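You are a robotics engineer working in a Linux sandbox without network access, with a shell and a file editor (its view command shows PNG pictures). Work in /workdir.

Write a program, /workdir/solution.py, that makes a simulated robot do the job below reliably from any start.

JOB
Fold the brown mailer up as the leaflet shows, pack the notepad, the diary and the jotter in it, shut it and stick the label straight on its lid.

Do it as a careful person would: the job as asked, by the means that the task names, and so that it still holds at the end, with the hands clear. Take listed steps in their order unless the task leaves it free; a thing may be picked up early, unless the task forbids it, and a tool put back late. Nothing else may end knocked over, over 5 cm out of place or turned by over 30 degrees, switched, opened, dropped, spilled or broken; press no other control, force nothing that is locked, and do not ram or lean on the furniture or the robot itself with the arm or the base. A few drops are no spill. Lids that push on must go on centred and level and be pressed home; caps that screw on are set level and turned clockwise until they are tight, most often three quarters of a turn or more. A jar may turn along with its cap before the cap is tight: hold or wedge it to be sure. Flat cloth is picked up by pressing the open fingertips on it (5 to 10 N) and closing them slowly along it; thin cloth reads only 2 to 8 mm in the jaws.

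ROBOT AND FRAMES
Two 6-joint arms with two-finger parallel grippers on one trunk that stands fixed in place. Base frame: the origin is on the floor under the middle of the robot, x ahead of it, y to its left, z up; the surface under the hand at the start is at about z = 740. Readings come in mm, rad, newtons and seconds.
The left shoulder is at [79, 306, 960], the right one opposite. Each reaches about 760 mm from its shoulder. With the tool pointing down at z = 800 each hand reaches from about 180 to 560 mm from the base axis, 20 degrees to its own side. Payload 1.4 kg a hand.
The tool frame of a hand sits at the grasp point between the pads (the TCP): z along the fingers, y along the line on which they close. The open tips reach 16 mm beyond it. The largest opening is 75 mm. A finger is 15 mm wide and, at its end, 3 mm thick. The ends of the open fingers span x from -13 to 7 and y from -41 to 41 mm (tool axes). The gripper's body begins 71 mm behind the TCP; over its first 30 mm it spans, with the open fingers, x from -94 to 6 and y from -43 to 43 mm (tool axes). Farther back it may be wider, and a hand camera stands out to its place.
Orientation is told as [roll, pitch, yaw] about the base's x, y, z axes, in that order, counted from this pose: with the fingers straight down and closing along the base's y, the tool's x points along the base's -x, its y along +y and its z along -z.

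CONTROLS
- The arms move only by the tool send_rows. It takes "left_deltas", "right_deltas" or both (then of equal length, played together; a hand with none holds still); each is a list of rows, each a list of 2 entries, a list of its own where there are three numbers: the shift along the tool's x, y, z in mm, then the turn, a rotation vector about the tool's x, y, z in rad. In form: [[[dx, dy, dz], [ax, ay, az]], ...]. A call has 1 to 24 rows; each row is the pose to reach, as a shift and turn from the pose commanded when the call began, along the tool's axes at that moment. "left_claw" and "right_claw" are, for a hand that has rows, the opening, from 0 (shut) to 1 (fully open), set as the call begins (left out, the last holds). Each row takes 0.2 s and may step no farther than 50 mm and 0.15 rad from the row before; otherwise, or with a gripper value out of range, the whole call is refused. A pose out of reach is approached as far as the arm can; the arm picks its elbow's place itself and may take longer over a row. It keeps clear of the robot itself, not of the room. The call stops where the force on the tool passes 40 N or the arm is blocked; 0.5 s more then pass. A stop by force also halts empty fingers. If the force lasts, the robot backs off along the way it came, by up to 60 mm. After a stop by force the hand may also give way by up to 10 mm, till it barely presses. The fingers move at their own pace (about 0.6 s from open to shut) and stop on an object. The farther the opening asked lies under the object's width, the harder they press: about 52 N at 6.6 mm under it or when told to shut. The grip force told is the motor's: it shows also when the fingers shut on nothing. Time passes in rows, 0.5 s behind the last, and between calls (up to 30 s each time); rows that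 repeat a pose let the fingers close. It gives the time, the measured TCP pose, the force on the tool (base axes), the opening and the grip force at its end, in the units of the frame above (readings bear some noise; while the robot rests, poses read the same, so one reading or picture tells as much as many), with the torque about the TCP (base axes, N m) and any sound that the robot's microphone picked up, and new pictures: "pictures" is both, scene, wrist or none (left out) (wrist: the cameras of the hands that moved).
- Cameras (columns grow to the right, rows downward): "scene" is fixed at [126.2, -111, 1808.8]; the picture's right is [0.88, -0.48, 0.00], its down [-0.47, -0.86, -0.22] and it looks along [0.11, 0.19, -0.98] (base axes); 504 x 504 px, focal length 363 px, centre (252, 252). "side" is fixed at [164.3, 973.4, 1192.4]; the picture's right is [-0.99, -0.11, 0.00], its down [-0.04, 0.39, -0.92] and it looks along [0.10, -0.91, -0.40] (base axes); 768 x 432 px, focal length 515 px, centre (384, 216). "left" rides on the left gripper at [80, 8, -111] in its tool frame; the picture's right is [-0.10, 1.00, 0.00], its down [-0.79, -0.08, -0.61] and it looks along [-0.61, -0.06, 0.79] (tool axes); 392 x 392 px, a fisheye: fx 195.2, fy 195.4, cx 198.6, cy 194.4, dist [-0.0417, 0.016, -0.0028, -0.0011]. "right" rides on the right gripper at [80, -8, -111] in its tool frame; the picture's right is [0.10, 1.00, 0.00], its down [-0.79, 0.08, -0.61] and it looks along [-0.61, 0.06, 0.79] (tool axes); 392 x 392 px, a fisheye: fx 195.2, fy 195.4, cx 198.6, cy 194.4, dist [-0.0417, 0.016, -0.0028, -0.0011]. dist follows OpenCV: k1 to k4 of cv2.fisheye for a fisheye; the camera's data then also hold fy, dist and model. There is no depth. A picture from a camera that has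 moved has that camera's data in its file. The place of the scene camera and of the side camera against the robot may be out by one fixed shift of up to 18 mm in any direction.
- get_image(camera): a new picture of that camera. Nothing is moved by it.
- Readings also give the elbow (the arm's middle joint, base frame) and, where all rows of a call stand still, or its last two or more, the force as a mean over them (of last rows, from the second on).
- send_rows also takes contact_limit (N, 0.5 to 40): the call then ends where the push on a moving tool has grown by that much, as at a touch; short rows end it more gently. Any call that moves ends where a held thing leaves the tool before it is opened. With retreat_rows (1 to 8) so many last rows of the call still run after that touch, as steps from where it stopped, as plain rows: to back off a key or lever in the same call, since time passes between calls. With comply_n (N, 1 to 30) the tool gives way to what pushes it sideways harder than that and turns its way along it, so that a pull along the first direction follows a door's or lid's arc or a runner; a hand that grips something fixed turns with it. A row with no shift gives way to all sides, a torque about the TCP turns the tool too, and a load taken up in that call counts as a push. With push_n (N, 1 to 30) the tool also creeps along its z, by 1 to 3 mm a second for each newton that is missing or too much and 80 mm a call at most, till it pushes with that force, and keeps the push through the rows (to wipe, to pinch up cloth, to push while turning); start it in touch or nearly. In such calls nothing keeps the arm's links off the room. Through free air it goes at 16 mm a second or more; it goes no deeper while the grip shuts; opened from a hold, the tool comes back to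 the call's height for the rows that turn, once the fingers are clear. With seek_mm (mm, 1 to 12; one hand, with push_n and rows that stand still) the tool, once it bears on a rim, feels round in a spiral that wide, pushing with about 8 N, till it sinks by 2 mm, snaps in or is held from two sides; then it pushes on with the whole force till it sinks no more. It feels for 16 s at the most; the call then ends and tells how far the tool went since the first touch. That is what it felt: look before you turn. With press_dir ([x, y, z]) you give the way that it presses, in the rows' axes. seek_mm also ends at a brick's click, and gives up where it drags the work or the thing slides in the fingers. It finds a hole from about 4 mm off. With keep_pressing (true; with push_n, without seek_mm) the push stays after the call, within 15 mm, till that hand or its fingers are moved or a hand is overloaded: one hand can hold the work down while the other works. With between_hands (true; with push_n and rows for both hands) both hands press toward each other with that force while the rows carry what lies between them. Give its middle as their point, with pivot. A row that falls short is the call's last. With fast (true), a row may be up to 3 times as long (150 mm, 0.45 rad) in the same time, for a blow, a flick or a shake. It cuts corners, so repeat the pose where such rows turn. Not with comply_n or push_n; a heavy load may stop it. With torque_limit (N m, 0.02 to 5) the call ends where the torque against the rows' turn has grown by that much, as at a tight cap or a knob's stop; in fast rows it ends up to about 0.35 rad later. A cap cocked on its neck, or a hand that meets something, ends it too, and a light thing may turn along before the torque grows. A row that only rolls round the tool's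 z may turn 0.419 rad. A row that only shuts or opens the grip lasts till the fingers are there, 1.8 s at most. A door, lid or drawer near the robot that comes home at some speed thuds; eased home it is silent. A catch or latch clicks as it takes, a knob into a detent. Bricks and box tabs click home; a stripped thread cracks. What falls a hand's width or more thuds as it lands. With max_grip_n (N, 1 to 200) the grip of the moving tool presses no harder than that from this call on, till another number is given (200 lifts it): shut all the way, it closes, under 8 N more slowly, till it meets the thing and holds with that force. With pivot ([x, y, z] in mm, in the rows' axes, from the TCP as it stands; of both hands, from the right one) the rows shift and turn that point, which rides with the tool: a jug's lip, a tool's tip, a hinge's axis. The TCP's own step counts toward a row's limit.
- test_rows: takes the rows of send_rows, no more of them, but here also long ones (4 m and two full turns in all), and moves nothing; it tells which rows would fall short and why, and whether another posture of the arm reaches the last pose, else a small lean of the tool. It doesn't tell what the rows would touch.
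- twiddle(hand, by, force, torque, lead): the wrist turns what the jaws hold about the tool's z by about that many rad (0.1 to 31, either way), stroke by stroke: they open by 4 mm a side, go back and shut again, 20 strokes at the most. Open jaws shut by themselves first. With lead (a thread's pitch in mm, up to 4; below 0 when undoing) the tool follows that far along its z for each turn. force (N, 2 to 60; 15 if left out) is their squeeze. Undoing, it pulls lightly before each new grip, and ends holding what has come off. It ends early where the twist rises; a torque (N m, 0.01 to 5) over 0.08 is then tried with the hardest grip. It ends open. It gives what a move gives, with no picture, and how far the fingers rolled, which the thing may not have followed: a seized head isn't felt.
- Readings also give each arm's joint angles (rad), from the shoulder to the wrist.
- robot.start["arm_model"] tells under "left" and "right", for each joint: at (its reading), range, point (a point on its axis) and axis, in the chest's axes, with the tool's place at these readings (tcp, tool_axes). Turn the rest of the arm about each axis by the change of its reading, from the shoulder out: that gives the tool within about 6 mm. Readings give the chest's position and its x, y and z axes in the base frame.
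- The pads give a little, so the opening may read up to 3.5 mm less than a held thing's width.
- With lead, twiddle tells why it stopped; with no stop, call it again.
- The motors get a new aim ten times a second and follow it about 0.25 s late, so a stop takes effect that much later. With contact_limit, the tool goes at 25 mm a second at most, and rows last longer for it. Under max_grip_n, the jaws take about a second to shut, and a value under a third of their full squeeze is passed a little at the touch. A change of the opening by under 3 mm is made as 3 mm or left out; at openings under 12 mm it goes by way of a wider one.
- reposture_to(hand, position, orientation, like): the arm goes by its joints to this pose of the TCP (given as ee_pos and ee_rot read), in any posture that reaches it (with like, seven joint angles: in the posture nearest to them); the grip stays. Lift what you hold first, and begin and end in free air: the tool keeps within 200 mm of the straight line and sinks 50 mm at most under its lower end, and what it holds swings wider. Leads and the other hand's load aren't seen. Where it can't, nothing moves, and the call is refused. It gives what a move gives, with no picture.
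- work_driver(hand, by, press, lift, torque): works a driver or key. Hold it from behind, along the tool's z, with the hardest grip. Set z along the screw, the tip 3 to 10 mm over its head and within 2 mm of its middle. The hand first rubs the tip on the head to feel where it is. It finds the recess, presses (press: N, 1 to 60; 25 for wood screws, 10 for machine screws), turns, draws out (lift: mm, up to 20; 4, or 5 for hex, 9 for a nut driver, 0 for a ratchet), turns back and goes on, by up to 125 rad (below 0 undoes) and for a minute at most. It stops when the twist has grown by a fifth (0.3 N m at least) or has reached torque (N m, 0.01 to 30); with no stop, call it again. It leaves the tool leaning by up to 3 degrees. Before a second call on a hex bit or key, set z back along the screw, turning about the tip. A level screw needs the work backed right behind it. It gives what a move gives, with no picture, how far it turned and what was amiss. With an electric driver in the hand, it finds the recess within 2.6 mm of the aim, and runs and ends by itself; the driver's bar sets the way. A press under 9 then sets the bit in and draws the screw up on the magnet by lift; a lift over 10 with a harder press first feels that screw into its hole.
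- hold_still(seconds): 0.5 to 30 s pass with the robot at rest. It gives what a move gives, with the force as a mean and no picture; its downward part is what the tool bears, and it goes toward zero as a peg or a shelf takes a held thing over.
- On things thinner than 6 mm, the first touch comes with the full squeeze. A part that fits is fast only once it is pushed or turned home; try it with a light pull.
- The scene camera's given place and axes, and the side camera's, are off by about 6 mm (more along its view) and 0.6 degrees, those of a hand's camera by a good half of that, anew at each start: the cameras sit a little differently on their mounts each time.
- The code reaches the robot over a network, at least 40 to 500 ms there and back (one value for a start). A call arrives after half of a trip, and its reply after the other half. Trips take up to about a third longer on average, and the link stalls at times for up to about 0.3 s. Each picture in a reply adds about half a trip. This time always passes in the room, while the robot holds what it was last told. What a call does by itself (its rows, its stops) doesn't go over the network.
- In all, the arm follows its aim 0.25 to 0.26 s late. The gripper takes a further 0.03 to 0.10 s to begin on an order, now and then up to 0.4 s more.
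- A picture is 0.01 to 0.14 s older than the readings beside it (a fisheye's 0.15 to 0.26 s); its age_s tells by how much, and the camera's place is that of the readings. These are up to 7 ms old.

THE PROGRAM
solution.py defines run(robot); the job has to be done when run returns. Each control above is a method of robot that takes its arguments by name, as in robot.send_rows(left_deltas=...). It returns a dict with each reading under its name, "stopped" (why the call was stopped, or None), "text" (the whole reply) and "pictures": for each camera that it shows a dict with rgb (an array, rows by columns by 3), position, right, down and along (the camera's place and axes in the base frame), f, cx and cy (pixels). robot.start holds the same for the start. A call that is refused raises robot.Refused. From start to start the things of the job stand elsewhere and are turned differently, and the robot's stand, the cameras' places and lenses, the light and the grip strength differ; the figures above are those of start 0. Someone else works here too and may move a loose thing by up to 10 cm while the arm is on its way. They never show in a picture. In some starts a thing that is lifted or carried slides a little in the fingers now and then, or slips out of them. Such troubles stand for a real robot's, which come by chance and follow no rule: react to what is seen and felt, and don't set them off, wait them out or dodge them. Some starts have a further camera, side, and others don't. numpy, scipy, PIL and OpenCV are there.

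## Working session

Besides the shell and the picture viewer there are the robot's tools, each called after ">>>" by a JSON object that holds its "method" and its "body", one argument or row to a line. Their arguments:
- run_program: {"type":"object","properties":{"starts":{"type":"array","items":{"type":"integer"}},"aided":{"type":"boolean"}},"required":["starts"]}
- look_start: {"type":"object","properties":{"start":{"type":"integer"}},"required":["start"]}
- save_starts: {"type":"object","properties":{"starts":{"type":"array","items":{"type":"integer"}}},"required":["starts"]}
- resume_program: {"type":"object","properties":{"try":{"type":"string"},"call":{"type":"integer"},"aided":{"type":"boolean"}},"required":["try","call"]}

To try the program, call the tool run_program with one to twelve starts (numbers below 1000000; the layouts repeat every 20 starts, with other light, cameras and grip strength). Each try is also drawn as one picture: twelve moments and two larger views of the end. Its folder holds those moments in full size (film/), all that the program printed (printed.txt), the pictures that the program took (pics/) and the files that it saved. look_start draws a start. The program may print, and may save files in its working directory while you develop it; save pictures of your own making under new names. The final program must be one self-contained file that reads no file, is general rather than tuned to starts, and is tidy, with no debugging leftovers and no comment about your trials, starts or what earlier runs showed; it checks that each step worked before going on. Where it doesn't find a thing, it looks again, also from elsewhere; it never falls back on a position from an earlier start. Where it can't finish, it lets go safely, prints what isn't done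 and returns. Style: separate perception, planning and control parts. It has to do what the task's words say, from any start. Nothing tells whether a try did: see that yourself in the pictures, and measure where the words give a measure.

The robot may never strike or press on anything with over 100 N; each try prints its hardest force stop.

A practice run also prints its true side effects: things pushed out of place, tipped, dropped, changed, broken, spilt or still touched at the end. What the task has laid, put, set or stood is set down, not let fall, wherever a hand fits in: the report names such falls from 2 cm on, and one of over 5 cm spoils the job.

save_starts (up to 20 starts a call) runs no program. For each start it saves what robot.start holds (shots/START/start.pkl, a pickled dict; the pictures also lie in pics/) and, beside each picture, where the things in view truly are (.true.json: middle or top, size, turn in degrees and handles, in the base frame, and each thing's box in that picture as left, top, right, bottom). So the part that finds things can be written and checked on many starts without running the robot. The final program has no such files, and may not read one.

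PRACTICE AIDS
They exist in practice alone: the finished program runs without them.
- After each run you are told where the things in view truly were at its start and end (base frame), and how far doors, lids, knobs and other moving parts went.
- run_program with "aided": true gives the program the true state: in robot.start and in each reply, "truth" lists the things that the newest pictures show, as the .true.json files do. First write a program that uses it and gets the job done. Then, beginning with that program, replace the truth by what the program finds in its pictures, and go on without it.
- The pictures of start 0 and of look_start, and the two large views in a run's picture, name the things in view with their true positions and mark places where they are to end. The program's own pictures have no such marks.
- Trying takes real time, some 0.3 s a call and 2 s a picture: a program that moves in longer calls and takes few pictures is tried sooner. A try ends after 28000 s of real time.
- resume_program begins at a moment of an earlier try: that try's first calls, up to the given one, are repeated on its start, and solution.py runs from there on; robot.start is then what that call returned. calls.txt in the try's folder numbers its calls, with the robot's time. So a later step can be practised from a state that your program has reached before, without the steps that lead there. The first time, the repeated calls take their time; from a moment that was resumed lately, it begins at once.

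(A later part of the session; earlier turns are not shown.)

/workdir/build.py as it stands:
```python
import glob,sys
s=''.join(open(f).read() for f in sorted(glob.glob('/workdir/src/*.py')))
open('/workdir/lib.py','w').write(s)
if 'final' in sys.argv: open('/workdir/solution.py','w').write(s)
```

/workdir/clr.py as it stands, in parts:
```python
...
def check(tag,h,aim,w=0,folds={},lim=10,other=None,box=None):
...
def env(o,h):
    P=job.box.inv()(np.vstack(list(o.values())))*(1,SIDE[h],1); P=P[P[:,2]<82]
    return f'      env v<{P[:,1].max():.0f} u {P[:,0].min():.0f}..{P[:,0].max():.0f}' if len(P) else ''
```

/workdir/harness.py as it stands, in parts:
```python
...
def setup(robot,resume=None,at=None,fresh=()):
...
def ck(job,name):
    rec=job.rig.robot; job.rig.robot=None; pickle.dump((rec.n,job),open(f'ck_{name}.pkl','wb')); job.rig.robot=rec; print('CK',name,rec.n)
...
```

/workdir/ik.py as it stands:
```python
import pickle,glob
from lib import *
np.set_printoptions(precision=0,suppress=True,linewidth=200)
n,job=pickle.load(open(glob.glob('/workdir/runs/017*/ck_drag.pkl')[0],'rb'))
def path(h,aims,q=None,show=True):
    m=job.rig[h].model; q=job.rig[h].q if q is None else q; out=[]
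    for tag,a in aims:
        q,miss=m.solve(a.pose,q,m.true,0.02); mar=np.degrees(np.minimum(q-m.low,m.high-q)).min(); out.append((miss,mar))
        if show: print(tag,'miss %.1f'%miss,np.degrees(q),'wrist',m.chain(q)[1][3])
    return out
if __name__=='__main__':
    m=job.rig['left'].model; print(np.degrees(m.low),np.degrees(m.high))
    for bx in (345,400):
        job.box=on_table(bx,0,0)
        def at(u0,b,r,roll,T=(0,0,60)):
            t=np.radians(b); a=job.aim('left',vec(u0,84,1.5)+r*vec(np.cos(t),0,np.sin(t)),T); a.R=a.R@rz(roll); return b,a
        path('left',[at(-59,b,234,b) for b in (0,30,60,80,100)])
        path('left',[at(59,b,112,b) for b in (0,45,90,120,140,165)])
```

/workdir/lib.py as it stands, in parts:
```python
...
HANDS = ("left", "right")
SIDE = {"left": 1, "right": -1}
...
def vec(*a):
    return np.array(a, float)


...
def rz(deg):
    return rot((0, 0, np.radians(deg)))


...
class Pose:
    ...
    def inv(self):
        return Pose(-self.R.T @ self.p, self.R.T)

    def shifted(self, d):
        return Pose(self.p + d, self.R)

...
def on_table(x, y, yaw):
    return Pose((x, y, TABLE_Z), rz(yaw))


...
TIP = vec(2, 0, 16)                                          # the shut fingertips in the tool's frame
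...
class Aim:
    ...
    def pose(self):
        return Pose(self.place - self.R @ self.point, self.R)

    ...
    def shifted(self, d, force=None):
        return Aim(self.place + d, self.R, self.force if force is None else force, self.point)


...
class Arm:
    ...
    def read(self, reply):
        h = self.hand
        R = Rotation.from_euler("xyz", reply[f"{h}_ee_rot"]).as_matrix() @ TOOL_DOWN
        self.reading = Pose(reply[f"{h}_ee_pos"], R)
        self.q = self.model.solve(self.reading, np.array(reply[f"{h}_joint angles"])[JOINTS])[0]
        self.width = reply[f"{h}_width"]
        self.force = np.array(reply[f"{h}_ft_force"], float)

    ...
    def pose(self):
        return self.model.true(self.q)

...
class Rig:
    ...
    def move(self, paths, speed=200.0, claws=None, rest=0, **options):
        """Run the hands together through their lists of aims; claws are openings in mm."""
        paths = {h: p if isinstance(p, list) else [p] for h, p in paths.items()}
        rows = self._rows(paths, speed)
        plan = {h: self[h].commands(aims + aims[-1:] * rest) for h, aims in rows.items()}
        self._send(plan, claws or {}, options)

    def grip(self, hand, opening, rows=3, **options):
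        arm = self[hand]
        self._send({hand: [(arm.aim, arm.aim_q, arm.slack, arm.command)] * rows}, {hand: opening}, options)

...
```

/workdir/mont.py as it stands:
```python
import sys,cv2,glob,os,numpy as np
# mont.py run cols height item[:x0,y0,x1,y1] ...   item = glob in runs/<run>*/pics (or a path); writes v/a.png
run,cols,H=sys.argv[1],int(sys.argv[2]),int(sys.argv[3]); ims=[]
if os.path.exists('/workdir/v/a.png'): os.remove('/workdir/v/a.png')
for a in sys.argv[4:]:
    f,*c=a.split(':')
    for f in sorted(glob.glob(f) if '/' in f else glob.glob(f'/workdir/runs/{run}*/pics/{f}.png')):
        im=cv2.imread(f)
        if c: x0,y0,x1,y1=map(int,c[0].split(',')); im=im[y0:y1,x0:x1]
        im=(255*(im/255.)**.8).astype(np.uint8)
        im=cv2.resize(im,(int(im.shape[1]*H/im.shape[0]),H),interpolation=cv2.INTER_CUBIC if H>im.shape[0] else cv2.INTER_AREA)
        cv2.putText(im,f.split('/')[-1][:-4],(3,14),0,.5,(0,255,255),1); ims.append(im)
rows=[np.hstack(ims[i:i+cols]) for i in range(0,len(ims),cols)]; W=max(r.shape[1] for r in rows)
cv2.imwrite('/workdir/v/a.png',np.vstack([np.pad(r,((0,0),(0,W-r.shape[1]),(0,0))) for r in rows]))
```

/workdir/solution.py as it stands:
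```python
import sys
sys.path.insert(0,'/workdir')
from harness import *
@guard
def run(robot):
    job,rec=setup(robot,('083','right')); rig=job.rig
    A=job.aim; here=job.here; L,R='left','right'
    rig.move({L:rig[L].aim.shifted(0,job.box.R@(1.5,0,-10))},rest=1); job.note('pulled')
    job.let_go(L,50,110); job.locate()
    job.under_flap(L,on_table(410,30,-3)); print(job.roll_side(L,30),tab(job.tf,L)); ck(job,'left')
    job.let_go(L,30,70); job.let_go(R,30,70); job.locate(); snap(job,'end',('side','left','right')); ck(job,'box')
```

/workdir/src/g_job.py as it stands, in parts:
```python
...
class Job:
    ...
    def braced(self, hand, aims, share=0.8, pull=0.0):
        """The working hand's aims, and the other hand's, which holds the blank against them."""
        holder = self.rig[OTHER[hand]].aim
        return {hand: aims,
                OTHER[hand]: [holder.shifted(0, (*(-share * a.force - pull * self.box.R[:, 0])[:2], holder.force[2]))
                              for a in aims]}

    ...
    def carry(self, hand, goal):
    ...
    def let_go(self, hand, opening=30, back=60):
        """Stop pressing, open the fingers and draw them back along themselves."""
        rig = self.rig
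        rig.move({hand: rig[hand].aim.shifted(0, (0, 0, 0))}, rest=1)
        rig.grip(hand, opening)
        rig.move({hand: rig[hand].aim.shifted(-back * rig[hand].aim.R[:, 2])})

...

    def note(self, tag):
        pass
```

View /workdir/v/a.png

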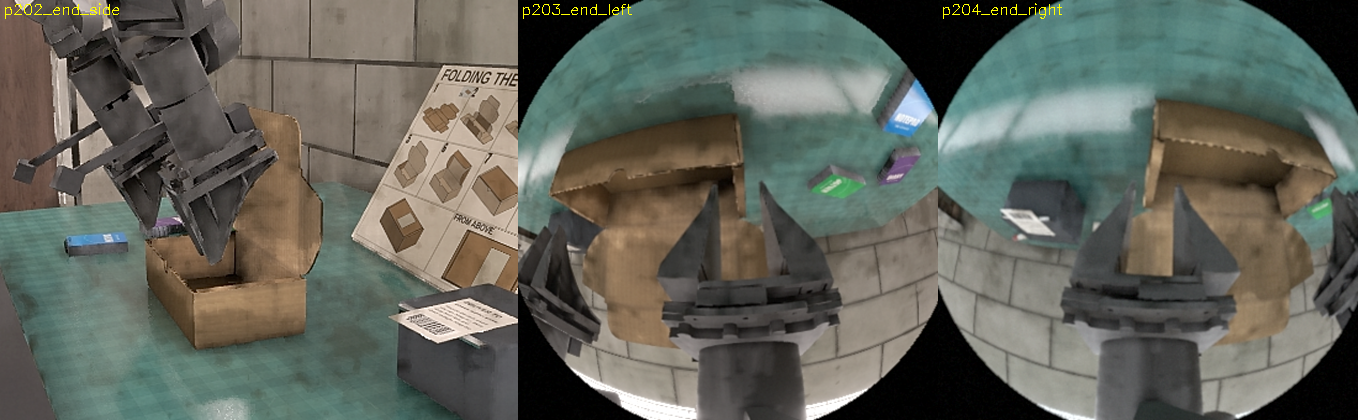

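```bash
cd /workdir; python3 - <<'E'
s=open('/workdir/src/g_job.py').read()
new='''    def at_lid_edge(self, hand, u, v, force=(0, 0, 0), finger=0.0, z=128):
        """The fork from the side at the upright lid, closing along u; finger is the offset of the point aimed."""
        aim = self.aim(hand, (u, v, z), (0, 0, 62), force, TIP + (0, finger, 0))
        aim.R = aim.R @ rz(SIDE[hand] * 90)
        return aim

    def pinch_lid(self, hand):
        rig = self.rig
        rig.move({hand: [self.aim(hand, (20, 190, 170), (-30, 0, 50)), self.at_lid_edge(hand, 57, 180)]}, claws={hand: 40})
        rig.move({hand: self.at_lid_edge(hand, 57, 75)}, speed=120)
        rig.grip(hand, 0, 5, max_grip_n=50)
        rig.move({hand: self.at_lid_edge(hand, 58, 75, (0, 0, -8))}, rest=1)

    def fold_wing(self, hand):
        """Swing the wing round with one finger, then squeeze it flat on the lid."""
        rig, finger = self.rig, -32

        def on(angle, push, gap, radius=37):
            t = np.radians(angle)
            radial, tangent = vec(-np.sin(t), np.cos(t), 0), vec(-np.cos(t), -np.sin(t), 0)
            u, v, _ = vec(59, 97.5, 0) + radius * radial - gap * tangent
            return self.at_lid_edge(hand, u, v, push * tangent, finger)

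        rig.move({hand: [self.at_lid_edge(hand, u, 180, finger=finger) for u in (50, 82)]}, claws={hand: -2 * finger})
        rig.move({hand: self.at_lid_edge(hand, 82, 132, finger=finger)}, speed=120)
        rig.move(self.braced(hand, [on(*step) for step in (
            (0, 0, 8), (25, 2, 5), (50, 2.5, 4), (75, 3, 3), (100, 3, 2), (125, 3, 2), (140, 3, 2))]), speed=80, rest=1)
        self.note("swept")
        rig.move(self.braced(hand, [self.at_lid_edge(hand, 56, 62)]), claws={hand: 0}, rest=5, max_grip_n=200)
        self.note("squeezed")
        rig.move({hand: self.at_lid_edge(hand, 56, 62, (0, 0, -8))}, rest=1)

    def leave_lid(self, hand, opening=64):
        rig = self.rig
        rig.move({hand: rig[hand].aim.shifted(0, (0, 0, 0))})
        rig.move({hand: [self.at_lid_edge(hand, 38, 72), self.at_lid_edge(hand, 36, 90), self.at_lid_edge(hand, 38, 170, z=150)]},
                 claws={hand: opening}, speed=120)

    def fold_tuck(self, hand):
        """Swing the tuck flap over with one finger, then squeeze it flat on the lid."""
        rig, finger, turn = self.rig, -32, (-90, 0, 20)

        def at(u, z, force=(0, 0, 0), offset=finger):
            return self.aim(hand, (u, 15, z), turn, force, TIP + (0, offset, 0))

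        def on(angle, push, gap, radius=42):
            t = np.radians(angle)
            radial, tangent = vec(-np.sin(t), 0, np.cos(t)), vec(-np.cos(t), 0, -np.sin(t))
            u, _, z = vec(59, 0, 173.5) + radius * radial - gap * tangent
            return at(u, z, push * tangent)

        rig.move({hand: [self.aim(hand, (40, 170, 250), (-90, 0, 35)), at(76, 250)]}, claws={hand: -2 * finger})
        rig.move({hand: at(76, 212)}, speed=120)
        rig.move(self.braced(hand, [on(*step) for step in (
            (0, 0, 8), (25, 3, 5), (50, 6, 4), (75, 7, 3), (100, 7, 2), (125, 7, 2), (140, 7, 2))]), speed=80, rest=1)
        self.note("swept")
        rig.move(self.braced(hand, [at(56, 135, offset=0)]), claws={hand: 0}, rest=5, max_grip_n=200)
        self.note("squeezed")
        rig.move({hand: [at(38, 145, offset=0), at(36, 165, offset=0), at(38, 215, offset=0)]}, claws={hand: 64}, speed=120)

    def note(self, tag):'''
s=s.replace('    def note(self, tag):',new)
open('/workdir/src/g_job.py','w').write(s)
E
python3 build.py
cat > t27.py <<'E'
from clr import *
L,R='left','right'
F={'front':89,'back':89}
for h in HANDS: F.update({f'{h} front ear':90,f'{h} back ear':90,f'{h} outer':90,f'{h} top':83,f'{h} inner':97})
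for bx in ((411,28,-3.6),(370,0,0),(370,100,0),(370,-80,0)):
    job.box=on_table(*bx); print(bx)
    o=check('hold',R,job.at_lid_edge(R,57,75),3,F,lim=0)
    for ang in (-25,0,50,100,140):
        t=np.radians(ang); u,v=59-37*np.sin(t)+5*np.cos(t),97.5+37*np.cos(t)+5*np.sin(t)
        check(f'wing {ang}',L,job.at_lid_edge(L,u,v,finger=-32),64,dict(F,**{'left wing':max(ang,0)}),other=o,lim=3)
    o=check('hold',R,job.at_lid_edge(R,56,62),6,F,lim=-5)
    for ang in (-25,0,50,100,140):
        t=np.radians(ang); u,z=59-42*np.sin(t)+5*np.cos(t),173.5+42*np.cos(t)+5*np.sin(t)
        check(f'tuck {ang}',L,job.aim(L,(u,15,z),(-90,0,20),point=TIP+(0,-32,0)),64,dict(F,**{'left wing':92,'tuck':max(ang,0)}),other=o,lim=3)
a=job.at_lid_edge(L,0,0,finger=-32); print(job.box.inv()(a.pose(TIP)), job.box.inv()(job.aim(L,(0,0,0),(-90,0,20),point=TIP+(0,-32,0)).pose(TIP)))
E
python3 t27.py
```

```text
(411, 28, -3.6)
hold r  J5:32 f-/lid:-0
wing -25 l  J4:15 
wing 0 l  J4:17 f-/Lw:-0
wing 50 l  J6:24 f-/Lw:1
wing 100 l  J5:25 
wing 140 l  J5:25 
hold r  J5:33 
tuck -25 l MISS 40 J4:1 OTHER:54
tuck 0 l MISS 39 J4:1 OTHER:55
tuck 50 l MISS 8 J4:1 OTHER:59
tuck 100 l  J4:14 OTHER:38
tuck 140 l  J4:18 OTHER:29
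(370, 0, 0)
hold r  J5:30 f-/lid:-0
wing -25 l  J5:25 
wing 0 l  J5:25 f-/Lw:-0
wing 50 l  J5:25 f-/Lw:1
wing 100 l  J5:26 
wing 140 l  J5:27 
hold r  J5:30 
tuck -25 l MISS 65 J4:2 
tuck 0 l MISS 46 J4:1 OTHER:55
tuck 50 l  J4:12 
tuck 100 l  J4:22 OTHER:38
tuck 140 l  J4:26 OTHER:29
(370, 100, 0)
hold r  J5:37 f-/lid:-0
wing -25 l  J6:9 
wing 0 l  J6:7 f-/Lw:-0
wing 50 l  J6:8 f-/Lw:1
wing 100 l  J6:16 
wing 140 l  J6:24 
hold r  J5:38 
tuck -25 l  J4:5 
tuck 0 l  J4:7 f-/tuck:0
tuck 50 l  J4:16 
tuck 100 l  J4:25 OTHER:38
tuck 140 l  J4:29 OTHER:29
(370, -80, 0)
hold r  J5:27 f-/lid:-0
wing -25 l  J5:28 
wing 0 l  J5:28 f-/Lw:-0
wing 50 l  J5:29 f-/Lw:1
wing 100 l  J5:31 
wing 140 l  J5:33 
hold r  J5:27 
tuck -25 l MISS 36 J4:11 f-/tuck:-0
tuck 0 l MISS 34 J4:1 
tuck 50 l MISS 14 J4:1 OTHER:56
tuck 100 l  J4:12 OTHER:38
tuck 140 l  J4:16 OTHER:29
[ 32.   0. 128.] [32.  0.  0.]
```

```bash
cd /workdir; sed -i 's/-32, (-90, 0, 20)/-32, (-90, 0, 45)/; s/return self.aim(hand, (u, 15, z), turn, force, TIP + (0, offset, 0))/return self.aim(hand, (u, 30, z), turn, force, TIP + (0, offset, 0))/; s/self.aim(hand, (40, 170, 250), (-90, 0, 35)), at(76, 250)/self.aim(hand, (55, 170, 215), (-90, 0, 55)), self.by(hand, at(78, 212), (0, 90, 20))/' src/g_job.py; python3 build.py; sed -i 's/(u,15,z),(-90,0,20)/(u,30,z),(-90,0,45)/' t27.py; python3 t27.py | grep -v wing
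cat > solution.py <<'E'
import sys
sys.path.insert(0,'/workdir')
from harness import *
@guard
def run(robot):
    job,rec=setup(robot,('084','box')); rig=job.rig
    A=job.aim; here=job.here; L,R='left','right'
    rig.move({h:A(h,(-20,170,170),(0,20,25)) for h in HANDS})
    job.pinch_lid(R); job.note('held')
    job.fold_wing(L); job.leave_lid(R); job.locate()
    job.fold_wing(R); job.leave_lid(L); job.locate(); ck(job,'wings')
    job.fold_tuck(L); job.note('tuck'); job.leave_lid(R); job.locate(); ck(job,'tuck')
E
```

```text
(411, 28, -3.6)
hold r  J5:32 f-/lid:-0
hold r  J5:33 
tuck -25 l  J4:8 
tuck 0 l  J4:13 f-/tuck:-0
tuck 50 l  J4:24 f-/tuck:2
tuck 100 l  J4:34 
tuck 140 l  J4:38 
(370, 0, 0)
hold r  J5:30 f-/lid:-0
hold r  J5:30 
tuck -25 l  J4:29 
tuck 0 l  J4:31 f-/tuck:-0
tuck 50 l  J4:39 f-/tuck:2
tuck 100 l  J5:47 
tuck 140 l  J5:47 
(370, 100, 0)
hold r  J5:37 f-/lid:-0
hold r  J5:38 
tuck -25 l  J4:19 
tuck 0 l  J4:20 f-/tuck:-0
tuck 50 l  J4:27 f-/tuck:2
tuck 100 l  J4:36 
tuck 140 l  J4:40 
(370, -80, 0)
hold r  J5:27 f-/lid:-0
hold r  J5:27 
tuck -25 l  J4:30 
tuck 0 l  J4:33 f-/tuck:-0
tuck 50 l  J4:42 f-/tuck:2
tuck 100 l  J5:51 
tuck 140 l  J5:51 
[ 32.   0. 128.] [32.  0.  0.]
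```

>>> {"method": "resume_program", "body": {
  "try": "runs/084_start15",
  "call": 204,
  "aided": true
}}

```text
start 15: the program ran to its end; ended at 341 s after 9 calls; force stops 0; side effects: order box lid is still touched; order box right dust is still touched; picture: runs/085_start15/film.png
truly, at the start (base frame, mm): brown mailer middle [322.0, -11.0, 741.0], turned -82.0 degrees; notepad middle [342.0, 322.0, 748.0], turned -13.0 degrees; brown mailer inside top [326.0, -10.0, 743.0], turned -82.0 degrees; diary middle [472.0, 390.0, 748.0], turned 6.0 degrees; jotter middle [472.0, 270.0, 748.0], turned -127.0 degrees; label middle [506.0, -268.0, 815.0], turned -88.0 degrees; brown mailer front wall middle [235.0, -23.0, 741.0], turned to 0.0 degrees (shut 90.0, open 0.0); brown mailer left inner wall middle [295.0, 189.0, 741.0], turned to 0.0 degrees (shut 90.0, open 0.0); brown mailer right front ear middle [254.0, -153.0, 741.0], turned to -0.0 degrees (shut 90.0, open 0.0); brown mailer right outer wall middle [341.0, -147.0, 741.0], turned to 0.0 degrees (shut 90.0, open 0.0); brown mailer left wall top middle [299.0, 157.0, 741.0], turned to 0.0 degrees (shut 90.0, open 0.0); brown mailer left back ear middle [390.0, 131.0, 741.0], turned to 0.0 degrees (shut 90.0, open 0.0); brown mailer left front ear middle [219.0, 107.0, 741.0], turned to -0.0 degrees (shut 90.0, open 0.0); brown mailer back wall middle [410.0, 1.0, 741.0], turned to -0.0 degrees (shut 90.0, open 0.0); brown mailer left outer wall middle [304.0, 125.0, 741.0], turned to 0.0 degrees (shut 90.0, open 0.0); brown mailer right wall top middle [345.0, -179.0, 741.0], turned to 0.0 degrees (shut 90.0, open 0.0)
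truly, at the end (base frame, mm): brown mailer middle [404.0, 29.0, 742.0], turned -94.0 degrees; notepad middle [335.0, 333.0, 748.0], turned -8.0 degrees; brown mailer inside top [408.0, 28.0, 743.0], turned -94.0 degrees; diary middle [472.0, 390.0, 748.0], turned 6.0 degrees; jotter middle [513.0, 286.0, 748.0], turned -119.0 degrees; label middle [506.0, -268.0, 815.0], turned -88.0 degrees; brown mailer right lid wing middle [456.0, -94.0, 858.0], turned to 0.5 degrees (shut 90.0, open 0.0); brown mailer lid middle [465.0, 25.0, 857.0], turned to 0.7 degrees (shut 90.0, open 0.0); brown mailer right wall top middle [398.0, -76.0, 800.0], turned to 82.9 degrees (shut 90.0, open 0.0); brown mailer tuck flap middle [465.0, 25.0, 940.0], turned to 0.0 degrees (shut 90.0, open 0.0); brown mailer left lid wing middle [469.0, 142.0, 858.0], turned to 11.4 degrees (shut 90.0, open 0.0); brown mailer right inner wall middle [398.0, -72.0, 772.0], turned to 96.3 degrees (shut 90.0, open 0.0); brown mailer right outer wall middle [397.0, -80.0, 771.0], turned to 89.6 degrees (shut 90.0, open 0.0); brown mailer back wall middle [464.0, 25.0, 771.0], turned to 89.5 degrees (shut 90.0, open 0.0); brown mailer left wall top middle [412.0, 134.0, 800.0], turned to 81.5 degrees (shut 90.0, open 0.0); brown mailer left outer wall middle [412.0, 137.0, 771.0], turned to 89.6 degrees (shut 90.0, open 0.0)
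truly, parts that move: brown mailer front wall turns from 90 (shut) to 0 (open) degrees: 0 at the start, 0 to 89 on the way, 89 at the end; brown mailer left inner wall turns from 90 (shut) to 0 (open) degrees: 0 at the start, -0.1 to 110.4 on the way, 97.7 at the end; brown mailer right front ear turns from 90 (shut) to 0 (open) degrees: -0 at the start, -0 to 90 on the way, 89.5 at the end; brown mailer right outer wall turns from 90 (shut) to 0 (open) degrees: 0 at the start, 0 to 90.4 on the way, 89.6 at the end; brown mailer left wall top turns from 90 (shut) to 0 (open) degrees: 0 at the start, 0 to 98.2 on the way, 81.5 at the end; brown mailer left back ear turns from 90 (shut) to 0 (open) degrees: 0 at the start, 0 to 89.8 on the way, 89.5 at the end; brown mailer left front ear turns from 90 (shut) to 0 (open) degrees: -0 at the start, -0 to 91.3 on the way, 89.5 at the end; brown mailer back wall turns from 90 (shut) to 0 (open) degrees: -0 at the start, -0 to 89.5 on the way, 89.5 at the end
```

```bash
cd /workdir; cat runs/085*/log.txt | sed 's/ \(L\|R\)\(be\|fe\|i\|o\|t\)=[0-9]*//g'; python3 mont.py 085 4 300 'p*_side:180,30,600,400'
```

```text
resumed at 204 off 0.4
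 [209] held l [-20.3 171.2 168.6] e[-0.3  1.2 -1.4] r0 F[-4.  -1.4 -1.1] w30 | r [ 59.2 -74.6 126.4] e[ 1.2  0.4 -1.6] r0 F[-5.4 -1.   8. ] w2
  TRUE[210] held [404.4  28.8   0.8] ypr [-3.9  0.4  0. ] back=90 Lw=11 lid=1 | ~front=89
EXC Blocked the left hand cannot reach [504. 203. 868.] [('run', 10), ('fold_wing', 1136), ('move', 647), ('commands', 618)]
 [210] at exc l [-20.3 171.2 168.6] e[-0.3  1.2 -1.4] r0 F[-4.  -1.4 -1.1] w30 | r [ 59.2 -74.6 126.4] e[ 1.2  0.4 -1.6] r0 F[-5.4 -1.   8. ] w2
  TRUE[213] exc ([404.0, 29.0, 742.0], -4.0, 0) back=90 Lw=11 lid=1
```

View /workdir/v/a.png

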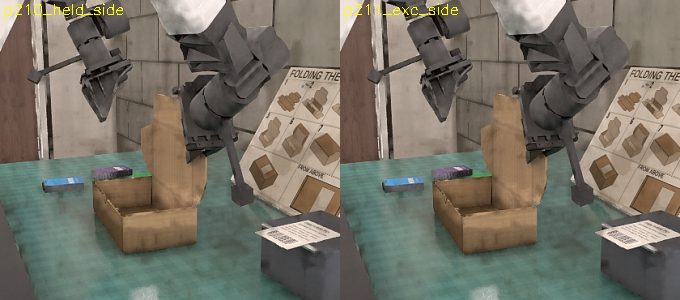

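```bash
cd /workdir; sed -i 's/self.at_lid_edge(hand, u, 180, finger=finger) for u in (50, 82)/self.at_lid_edge(hand, u, 168, finger=finger) for u in (40, 80)/; s/self.at_lid_edge(hand, 82, 132, finger=finger)/self.at_lid_edge(hand, 80, 132, finger=finger)/' src/g_job.py; python3 build.py
cat > solution.py <<'E'
import sys
sys.path.insert(0,'/workdir')
from harness import *
@guard
def run(robot):
    job,rec=setup(robot,('084','box')); rig=job.rig
    A=job.aim; here=job.here; L,R='left','right'
    rig.move({L:A(L,(-20,170,170),(0,20,25)),R:A(R,(-5,105,30),(0,25,0))}); rig.grip(R,0,4,max_grip_n=200)
    job.carry(R,on_table(362,0,0)); job.let_go(R,30,70); job.locate(); ck(job,'near')
    job.pinch_lid(R); job.note('held')
    job.fold_wing(L); job.leave_lid(R); job.locate()
    job.fold_wing(R); job.leave_lid(L); job.locate(); ck(job,'wings')
    job.fold_tuck(L); job.note('tuck'); job.leave_lid(R); job.locate(); ck(job,'tuck')
E
```

```text
(no output)
```

>>> {"method": "resume_program", "body": {
  "try": "runs/084_start15",
  "call": 204,
  "aided": true
}}

```text
start 15: the program ran to its end; ended at 393 s after 47 calls; force stops 0; side effects: order box flap is still touched; picture: runs/086_start15/film.png
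truly, at the start (base frame, mm): brown mailer middle [322.0, -11.0, 741.0], turned -82.0 degrees; notepad middle [342.0, 322.0, 748.0], turned -13.0 degrees; brown mailer inside top [326.0, -10.0, 743.0], turned -82.0 degrees; diary middle [472.0, 390.0, 748.0], turned 6.0 degrees; jotter middle [472.0, 270.0, 748.0], turned -127.0 degrees; label middle [506.0, -268.0, 815.0], turned -88.0 degrees; brown mailer front wall middle [235.0, -23.0, 741.0], turned to 0.0 degrees (shut 90.0, open 0.0); brown mailer left inner wall middle [295.0, 189.0, 741.0], turned to 0.0 degrees (shut 90.0, open 0.0); brown mailer right front ear middle [254.0, -153.0, 741.0], turned to -0.0 degrees (shut 90.0, open 0.0); brown mailer right outer wall middle [341.0, -147.0, 741.0], turned to 0.0 degrees (shut 90.0, open 0.0); brown mailer left wall top middle [299.0, 157.0, 741.0], turned to 0.0 degrees (shut 90.0, open 0.0); brown mailer left back ear middle [390.0, 131.0, 741.0], turned to 0.0 degrees (shut 90.0, open 0.0); brown mailer left front ear middle [219.0, 107.0, 741.0], turned to -0.0 degrees (shut 90.0, open 0.0); brown mailer back wall middle [410.0, 1.0, 741.0], turned to -0.0 degrees (shut 90.0, open 0.0); brown mailer left outer wall middle [304.0, 125.0, 741.0], turned to 0.0 degrees (shut 90.0, open 0.0); brown mailer right wall top middle [345.0, -179.0, 741.0], turned to 0.0 degrees (shut 90.0, open 0.0)
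truly, at the end (base frame, mm): brown mailer middle [320.0, -3.0, 742.0], turned -72.0 degrees; notepad middle [335.0, 333.0, 748.0], turned -8.0 degrees; brown mailer inside top [323.0, -2.0, 743.0], turned -72.0 degrees; diary middle [472.0, 390.0, 748.0], turned 6.0 degrees; jotter middle [513.0, 286.0, 748.0], turned -119.0 degrees; label middle [506.0, -268.0, 815.0], turned -88.0 degrees; brown mailer tuck flap middle [367.0, 13.0, 940.0], turned to 1.5 degrees (shut 90.0, open 0.0); brown mailer lid middle [372.0, 14.0, 857.0], turned to 2.0 degrees (shut 90.0, open 0.0); brown mailer right lid wing middle [381.0, -80.0, 857.0], turned to 103.5 degrees (shut 90.0, open 0.0); brown mailer right wall top middle [352.0, -103.0, 800.0], turned to 83.1 degrees (shut 90.0, open 0.0); brown mailer left lid wing middle [324.0, 95.0, 857.0], turned to 103.3 degrees (shut 90.0, open 0.0); brown mailer right outer wall middle [353.0, -106.0, 771.0], turned to 89.6 degrees (shut 90.0, open 0.0); brown mailer right inner wall middle [351.0, -99.0, 772.0], turned to 96.2 degrees (shut 90.0, open 0.0); brown mailer back wall middle [375.0, 15.0, 771.0], turned to 90.9 degrees (shut 90.0, open 0.0); brown mailer left wall top middle [287.0, 97.0, 800.0], turned to 81.5 degrees (shut 90.0, open 0.0); label feeder middle [544.0, -267.0, 777.0], turned -88.0 degrees
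truly, parts that move: brown mailer front wall turns from 90 (shut) to 0 (open) degrees: 0 at the start, 0 to 89.5 on the way, 89.5 at the end; brown mailer left inner wall turns from 90 (shut) to 0 (open) degrees: 0 at the start, 0 to 97.7 on the way, 97.7 at the end; brown mailer right front ear turns from 90 (shut) to 0 (open) degrees: -0 at the start, -0 to 89.5 on the way, 89.5 at the end; brown mailer right outer wall turns from 90 (shut) to 0 (open) degrees: 0 at the start, 0 to 89.7 on the way, 89.6 at the end; brown mailer left wall top turns from 90 (shut) to 0 (open) degrees: 0 at the start, 0 to 81.5 on the way, 81.5 at the end; brown mailer left back ear turns from 90 (shut) to 0 (open) degrees: 0 at the start, 0 to 89.5 on the way, 89.5 at the end; brown mailer left front ear turns from 90 (shut) to 0 (open) degrees: -0 at the start, -0 to -0 on the way, -0 at the end; brown mailer back wall turns from 90 (shut) to 0 (open) degrees: -0 at the start, -0 to 91.3 on the way, 90.9 at the end
```

```bash
cd /workdir; cat > lg <<'E'
#!/bin/bash
cat /workdir/runs/$1*/log.txt | sed -E 's/ (L|R)(be|fe|i|o|t)=[-0-9]*//g'
E
chmod +x lg; ./lg 086; python3 mont.py 086 5 280 'p*_side:180,30,600,400'
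```

```text
resumed at 204 off 0.2
  TRUE[212] loc [365.2   0.2   0.5] ypr [-0.5 -0.1 -0. ] back=89 front=89 Lw=11 lid=1 | ~Lbe=90
CK near 212
 [216] held l [ 34.4 201.1 168.3] e[-0.2  2.  -1.7] r1 F[-2.9 -1.4 -0.6] w30 | r [ 57.1 -75.2 125.7] e[-0.9 -0.2 -2.3] r0 F[-2.6 -0.1  6.9] w2
  TRUE[217] held [356.9  -0.2   0.8] ypr [-1.   0.3 -0. ] back=90 Lw=11 | ~front=89
 [220] swept l [ 37.7  70.5 128.4] e[4.  0.  0.4] r1 F[-5.2  2.3  1.4] w64 | r [ 56.5 -74.3 126. ] e[-1.5  0.7 -2. ] r0 F[ 2.7 -1.9  7.6] w2
  TRUE[221] swept [356.5  -0.3   0.7] ypr [-0.7  0.2  0. ] Lw=148 | ~back=89 front=89
 [222] squeezed l [ 53.   63.4 126.2] e[-3.   1.4 -1.8] r1 F[4.5 3.  0.4] w7 | r [ 57.7 -75.1 125.5] e[-0.3 -0.1 -2.5] r0 F[-1.2 -1.5  6.9] w2
  TRUE[223] squeezed [355.3  -0.8   1.5] ypr [-0.   0.9  0. ] Lw=172 lid=1 | ~back=89 front=89
  TRUE[228] loc [356.4  -1.4   1.2] ypr [0.4 0.5 0. ] back=90 Lw=172 lid=1 | ~front=89
 [231] swept l [ 60.8  62.7 124.4] e[-5.1  0.1 -3.6] r1 F[2.9 2.3 6.7] w7 | r [ 38.2 -68.1 130.3] e[4.5 2.3 2.3] r2 F[-4.2 -2.3  0.2] w64
  TRUE[232] swept [355.4  -3.1   0.4] ypr [ 0.2 -0.   0. ] Lw=172 lid=1 Rw=143 | ~back=90 front=89
 [233] squeezed l [ 61.5  63.1 124.1] e[-4.5  0.5 -3.9] r0 F[0.4 1.9 5.9] w6 | r [ 59.9 -63.4 128.1] e[ 3.9 -1.4  0.1] r1 F[ 6.3 -3.4 -0.6] w7
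  TRUE[234] squeezed [355.1  -3.2   0.5] ypr [ 0. -0. -0.] Lw=172 lid=1 Rw=172 | ~back=90 front=89
  TRUE[239] loc [357.1  -1.7   0.6] ypr [-1.1 -0.1  0. ] back=90 Lw=103 lid=1 Rw=172 | ~front=90
CK wings 239
 [242] swept l [ 80.4  31.2 144.6] e[50.   1.2  2. ] r10 F[ 1.8 -1.8  1.7] w64 | r [ 49.4 -56.5 126. ] e[-7.5  3.7 -2. ] r2 F[ 2.5 -2.   7.5] w7
  TRUE[243] swept [347.7   2.8   0.4] ypr [ 0.8 -0.1 -0. ] back=91 Lw=103 lid=1 Rw=172 tuck=7 | ~front=90
 [244] squeezed l [ 79.4  37.2 134.5] e[23.4  7.2 -0.5] r5 F[ 8.5  0.9 -1.7] w0 | r [ 49.1 -57.  126.3] e[-7.9  3.2 -1.7] r2 F[-0.9 -1.3  6.9] w7
  TRUE[245] squeezed [342.3   2.3   0.5] ypr [ 2.5 -0.  -0. ] back=91 Lw=103 lid=1 Rw=172 tuck=6 | ~front=90
 [246] tuck l [ 60.   36.8 215.8] e[22.   6.8  0.8] r5 F[ 3.4 -0.  -2.8] w63 | r [ 37.9 -50.6 126.4] e[-19.1   9.5  -1.6] r4 F[-3.7  0.1  6.8] w7
  TRUE[247] tuck [327.    9.6   1.7] ypr [ 4.  -0.1  0.7] back=91 front=90 Lw=103 Rw=172 tuck=8 | ~Lbe=90
  TRUE[251] loc [319.7  -2.9   0.6] ypr [18.  -0.2  0. ] back=91 Lw=103 lid=2 Rw=104 tuck=2 | ~front=90
CK tuck 251
```

View /workdir/v/a.png

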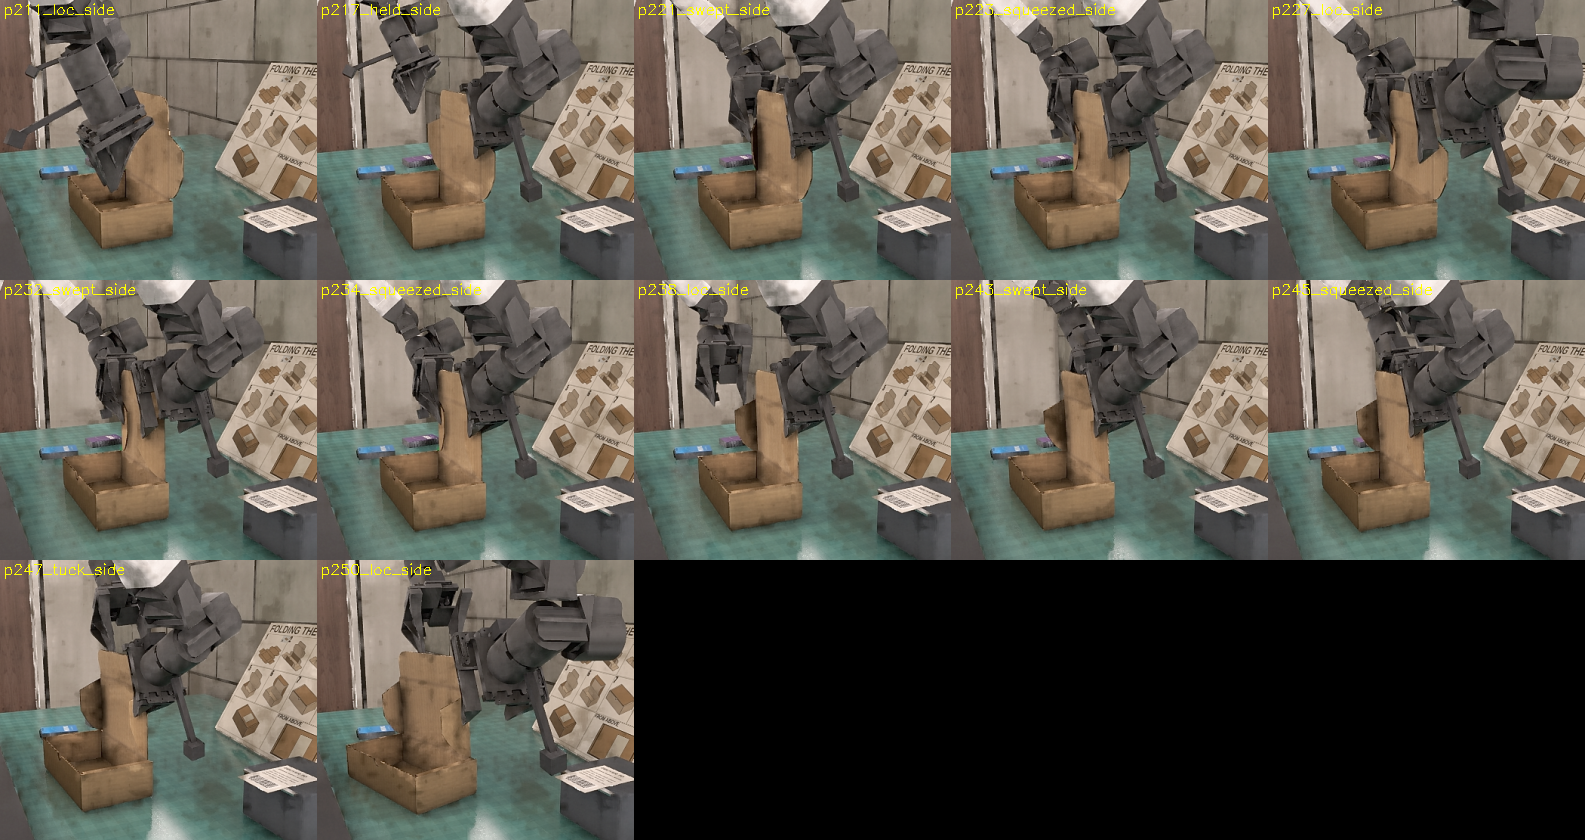

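```bash
cd /workdir; python3 - <<'E'
s=open('/workdir/src/g_job.py').read()
s=s.replace('''        rig.move({hand: at(76, 212)}, speed=120)
        rig.move(self.braced(hand, [on(*step) for step in (
            (0, 0, 8), (25, 3, 5), (50, 6, 4), (75, 7, 3), (100, 7, 2), (125, 7, 2), (140, 7, 2))]), speed=80, rest=1)
''','''        rig.move({hand: at(76, 214)}, speed=120)
        rig.move(self.braced(hand, [on(*step) for step in ((0, 0, 8), (5, 5, 4), (25, 8, 4), (50, 8.5, 4))], 1.0), speed=60, rest=1)
        self.note("half")
        rig.move(self.braced(hand, [on(*step) for step in ((75, 9, 3), (100, 9, 2), (125, 9, 2), (140, 9, 2))], 1.0), speed=60, rest=1)
''')
open('/workdir/src/g_job.py','w').write(s)
E
python3 build.py
cat > solution.py <<'E'
import sys
sys.path.insert(0,'/workdir')
from harness import *
@guard
def run(robot):
    job,rec=setup(robot,('086','wings')); rig=job.rig
    A=job.aim; here=job.here; L,R='left','right'
    job.fold_tuck(L); job.note('tuck'); job.leave_lid(R); job.locate(); ck(job,'tuck')
E
```

```text
(no output)
```

>>> {"method": "resume_program", "body": {
  "try": "runs/086_start15",
  "call": 239,
  "aided": true
}}

```text
start 15: the program ran to its end; ended at 395 s after 14 calls; force stops 0; side effects: order box flap is still touched; picture: runs/087_start15/film.png
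truly, at the start (base frame, mm): brown mailer middle [322.0, -11.0, 741.0], turned -82.0 degrees; notepad middle [342.0, 322.0, 748.0], turned -13.0 degrees; brown mailer inside top [326.0, -10.0, 743.0], turned -82.0 degrees; diary middle [472.0, 390.0, 748.0], turned 6.0 degrees; jotter middle [472.0, 270.0, 748.0], turned -127.0 degrees; label middle [506.0, -268.0, 815.0], turned -88.0 degrees; brown mailer front wall middle [235.0, -23.0, 741.0], turned to 0.0 degrees (shut 90.0, open 0.0); brown mailer left inner wall middle [295.0, 189.0, 741.0], turned to 0.0 degrees (shut 90.0, open 0.0); brown mailer right front ear middle [254.0, -153.0, 741.0], turned to -0.0 degrees (shut 90.0, open 0.0); brown mailer right outer wall middle [341.0, -147.0, 741.0], turned to 0.0 degrees (shut 90.0, open 0.0); brown mailer left wall top middle [299.0, 157.0, 741.0], turned to 0.0 degrees (shut 90.0, open 0.0); brown mailer left back ear middle [390.0, 131.0, 741.0], turned to 0.0 degrees (shut 90.0, open 0.0); brown mailer left front ear middle [219.0, 107.0, 741.0], turned to -0.0 degrees (shut 90.0, open 0.0); brown mailer back wall middle [410.0, 1.0, 741.0], turned to -0.0 degrees (shut 90.0, open 0.0); brown mailer left outer wall middle [304.0, 125.0, 741.0], turned to 0.0 degrees (shut 90.0, open 0.0); brown mailer right wall top middle [345.0, -179.0, 741.0], turned to 0.0 degrees (shut 90.0, open 0.0)
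truly, at the end (base frame, mm): brown mailer middle [317.0, -4.0, 742.0], turned -67.0 degrees; notepad middle [335.0, 333.0, 748.0], turned -8.0 degrees; brown mailer inside top [321.0, -2.0, 743.0], turned -67.0 degrees; diary middle [472.0, 390.0, 748.0], turned 6.0 degrees; jotter middle [513.0, 286.0, 748.0], turned -119.0 degrees; label middle [506.0, -268.0, 815.0], turned -88.0 degrees; brown mailer tuck flap middle [366.0, 16.0, 940.0], turned to 1.3 degrees (shut 90.0, open 0.0); brown mailer lid middle [369.0, 18.0, 857.0], turned to 1.2 degrees (shut 90.0, open 0.0); brown mailer right lid wing middle [385.0, -75.0, 857.0], turned to 103.5 degrees (shut 90.0, open 0.0); brown mailer right wall top middle [358.0, -101.0, 800.0], turned to 83.1 degrees (shut 90.0, open 0.0); brown mailer left lid wing middle [314.0, 95.0, 857.0], turned to 103.3 degrees (shut 90.0, open 0.0); brown mailer right outer wall middle [359.0, -104.0, 771.0], turned to 89.6 degrees (shut 90.0, open 0.0); brown mailer right inner wall middle [357.0, -97.0, 772.0], turned to 96.2 degrees (shut 90.0, open 0.0); brown mailer back wall middle [371.0, 19.0, 771.0], turned to 90.9 degrees (shut 90.0, open 0.0); brown mailer left wall top middle [277.0, 93.0, 800.0], turned to 81.5 degrees (shut 90.0, open 0.0); label feeder middle [544.0, -267.0, 777.0], turned -88.0 degrees
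truly, parts that move: brown mailer front wall turns from 90 (shut) to 0 (open) degrees: 0 at the start, 0 to 89.5 on the way, 89.5 at the end; brown mailer left inner wall turns from 90 (shut) to 0 (open) degrees: 0 at the start, 0 to 97.7 on the way, 97.7 at the end; brown mailer right front ear turns from 90 (shut) to 0 (open) degrees: -0 at the start, -0 to 89.5 on the way, 89.5 at the end; brown mailer right outer wall turns from 90 (shut) to 0 (open) degrees: 0 at the start, 0 to 89.7 on the way, 89.6 at the end; brown mailer left wall top turns from 90 (shut) to 0 (open) degrees: 0 at the start, 0 to 81.5 on the way, 81.5 at the end; brown mailer left back ear turns from 90 (shut) to 0 (open) degrees: 0 at the start, 0 to 89.5 on the way, 89.5 at the end; brown mailer left front ear turns from 90 (shut) to 0 (open) degrees: -0 at the start, -0 to -0 on the way, -0 at the end; brown mailer back wall turns from 90 (shut) to 0 (open) degrees: -0 at the start, -0 to 91.3 on the way, 90.9 at the end
```

```bash
cd /workdir; ./lg 087; python3 mont.py 087 5 280 'p*_side:180,30,600,400'
```

```text
resumed at 239 off 0.1
 [242] half l [ 47.1  32.2 208.7] e[17.7  2.2  5.1] r4 F[12.5  1.5 10.1] w63 | r [ 64.5 -61.2 125.9] e[ 7.5 -1.1 -2.1] r5 F[-6.5 -3.9  4.9] w7
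  TRUE[243] half [361.4  -1.4   0.7] ypr [ 1.9 -0.1  0. ] back=91 front=89 Lw=103 lid=5 Rw=172 tuck=8 | ~Lbe=90
 [244] swept l [ 78.5  38.2 136.8] e[48.1  8.2 -5.8] r10 F[-2.   0.5  0.3] w64 | r [ 42.8 -53.8 125.5] e[-14.1   6.3  -2.5] r2 F[ 5.  -0.5  8.1] w7
  TRUE[245] swept [340.9   5.2   0.5] ypr [ 1.7 -0.1  0. ] back=91 Lw=103 Rw=172 tuck=6 | ~front=90
 [246] squeezed l [ 76.3  38.4 131.9] e[20.3  8.4 -3.1] r4 F[ 8.2  1.5 -1.8] w0 | r [ 45.8 -54.8 126.2] e[-11.1   5.3  -1.8] r2 F[-4.1 -1.2  6.6] w7
  TRUE[247] squeezed [338.    4.7   0.7] ypr [ 2.3 -0.1  0. ] back=91 Lw=103 Rw=172 tuck=5 | ~front=90
 [248] tuck l [ 58.9  37.2 215.8] e[20.9  7.2  0.8] r5 F[ 3.7 -0.1 -4.3] w64 | r [ 35.5 -50.5 126.4] e[-21.4   9.6  -1.6] r4 F[-5.9  0.7  4.8] w6
  TRUE[249] tuck [323.3   9.7   1.5] ypr [ 4.2 -0.1  0.6] back=91 front=90 Lw=103 lid=-1 Rw=172 tuck=8 | ~Lbe=90
  TRUE[253] loc [317.3  -3.8   0.6] ypr [22.8 -0.   0. ] back=91 Lw=103 lid=1 Rw=104 tuck=1 | ~front=90
CK tuck 253
```

View /workdir/v/a.png

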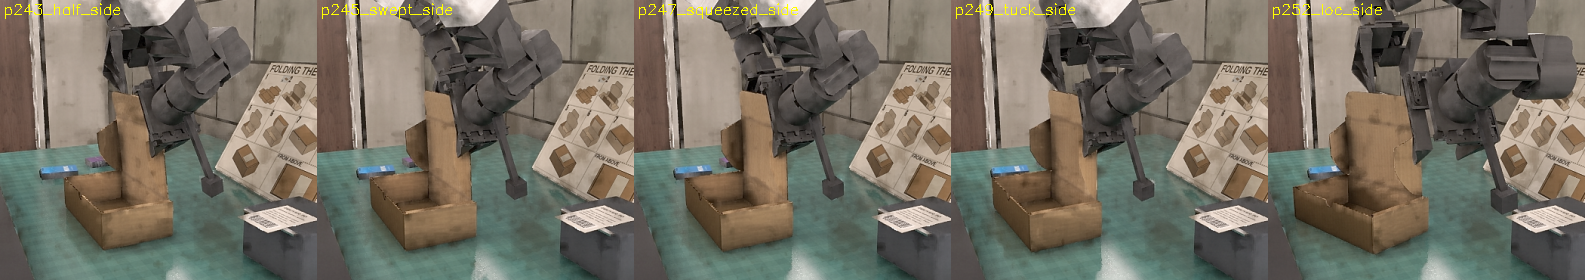

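```bash
cd /workdir; python3 - <<'E'
s=open('/workdir/src/g_job.py').read()
s=s.replace("finger=0.0, z=128):","finger=0.0, z=103, tilt=72):").replace("(u, v, z), (0, 0, 62), force","(u, v, z), (0, 0, tilt), force")
s=s.replace('''self.at_lid_edge(hand, 57, 180)]}, claws={hand: 40})
        rig.move({hand: self.at_lid_edge(hand, 57, 75)}, speed=120)''','''self.at_lid_edge(hand, 57, 170, z=135, tilt=62)]}, claws={hand: 40})
        rig.move({hand: self.at_lid_edge(hand, 58, 97, z=135, tilt=62)}, speed=120)''')
s=s.replace("self.at_lid_edge(hand, 58, 75, (0, 0, -8))","self.at_lid_edge(hand, 58, 97, (0, 0, -12), z=135, tilt=62)")
s=s.replace("push, gap, radius=37)","push, gap, radius=31)").replace("self.at_lid_edge(hand, 80, 132,","self.at_lid_edge(hand, 80, 126,").replace("hand, 56, 62","hand, 56, 72")
s=s.replace("self.at_lid_edge(hand, 38, 72), self.at_lid_edge(hand, 36, 90), self.at_lid_edge(hand, 38, 170, z=150)","self.at_lid_edge(hand, 42, 78), self.at_lid_edge(hand, 38, 100), self.at_lid_edge(hand, 38, 165, z=130)")
open('/workdir/src/g_job.py','w').write(s)
E
python3 build.py
cat > t27.py <<'E'
from clr import *
L,R='left','right'
F={'front':89,'back':89}
for h in HANDS: F.update({f'{h} front ear':90,f'{h} back ear':90,f'{h} outer':90,f'{h} top':83,f'{h} inner':97})
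for bx in ((362,0,0),(350,80,0),(362,-60,0)):
    job.box=on_table(*bx); print(bx)
    for t in (0,45,90,135,170): o=check(f'hold {t}',R,job.at_lid_edge(R,58,97,z=135,tilt=62),3,dict(F,tuck=t),lim=6)
    F['tuck']=103
    for ang in (-25,0,50,100,140):
        t=np.radians(ang); u,v=59-31*np.sin(t)+5*np.cos(t),97.5+31*np.cos(t)+5*np.sin(t)
        p=check(f'wing {ang}',L,job.at_lid_edge(L,u,v,finger=-32),64,dict(F,**{'left wing':max(ang,0)}),other=o,lim=8)
    p=check('sq',L,job.at_lid_edge(L,56,72),6,F,lim=8); print(env(p,L))
    check('out',L,job.at_lid_edge(L,80,168,finger=-32),64,F,lim=8)
E
python3 t27.py
```

```text
(362, 0, 0)
hold 0 r  J5:29 f+/lid:4 f+/Rw:3 f-/lid:1 f-/Rw:-0
hold 45 r  J5:29 f+/lid:4 f+/Rw:3 f-/lid:1 f-/Rw:-0
hold 90 r  J5:29 f+/lid:4 f+/Rw:3 f-/lid:1 f-/Rw:-0
hold 135 r  J5:29 f+/lid:4 f+/Rw:3 f-/lid:1 f-/Rw:-0
hold 170 r  J5:29 f+/lid:4 f+/Rw:3 f-/lid:1 f-/Rw:-0
wing -25 l  J5:15 f-/Lw:2
wing 0 l  J5:15 f-/Lw:-1
wing 50 l  J5:15 f-/Lw:4
wing 100 l  J5:16 
wing 140 l  J5:17 
sq l  J5:18 f+/lid:0 f+/tuck:6 f+/Lw:0 f-/lid:6 f-/tuck:4 f-/Lw:6 plate/Lw:1
      env v<248 u 46..82
out l  J5:15 
(350, 80, 0)
hold 0 r  J5:34 f+/lid:4 f+/Rw:3 f-/lid:1 f-/Rw:-0
hold 45 r  J5:34 f+/lid:4 f+/Rw:3 f-/lid:1 f-/Rw:-0
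hold 90 r  J5:34 f+/lid:4 f+/Rw:3 f-/lid:1 f-/Rw:-0
hold 135 r  J5:34 f+/lid:4 f+/Rw:3 f-/lid:1 f-/Rw:-0
hold 170 r  J5:34 f+/lid:4 f+/Rw:3 f-/lid:1 f-/Rw:-0
wing -25 l  J6:1 f-/Lw:2
wing 0 l MISS 9 J6:1 f-/Lw:0
wing 50 l MISS 5 J6:1 f-/Lw:3
wing 100 l  J6:9 
wing 140 l  J5:15 
sq l  J5:15 f+/lid:0 f+/tuck:6 f+/Lw:0 f-/lid:6 f-/tuck:4 f-/Lw:6 plate/Lw:1
      env v<248 u 46..82
out l MISS 35 J4:1 
(362, -60, 0)
hold 0 r  J5:27 f+/lid:4 f+/Rw:3 f-/lid:1 f-/Rw:-0
hold 45 r  J5:27 f+/lid:4 f+/Rw:3 f-/lid:1 f-/Rw:-0
hold 90 r  J5:27 f+/lid:4 f+/Rw:3 f-/lid:1 f-/Rw:-0
hold 135 r  J5:27 f+/lid:4 f+/Rw:3 f-/lid:1 f-/Rw:-0
hold 170 r  J5:27 f+/lid:4 f+/Rw:3 f-/lid:1 f-/Rw:-0
wing -25 l  J5:18 f-/Lw:2
wing 0 l  J5:17 f-/Lw:-1
wing 50 l  J5:18 f-/Lw:4
wing 100 l  J5:21 
wing 140 l  J5:22 
sq l  J5:23 f+/lid:0 f+/tuck:6 f+/Lw:0 f-/lid:6 f-/tuck:4 f-/Lw:6 plate/Lw:1
      env v<248 u 46..82
out l  J5:15 
```

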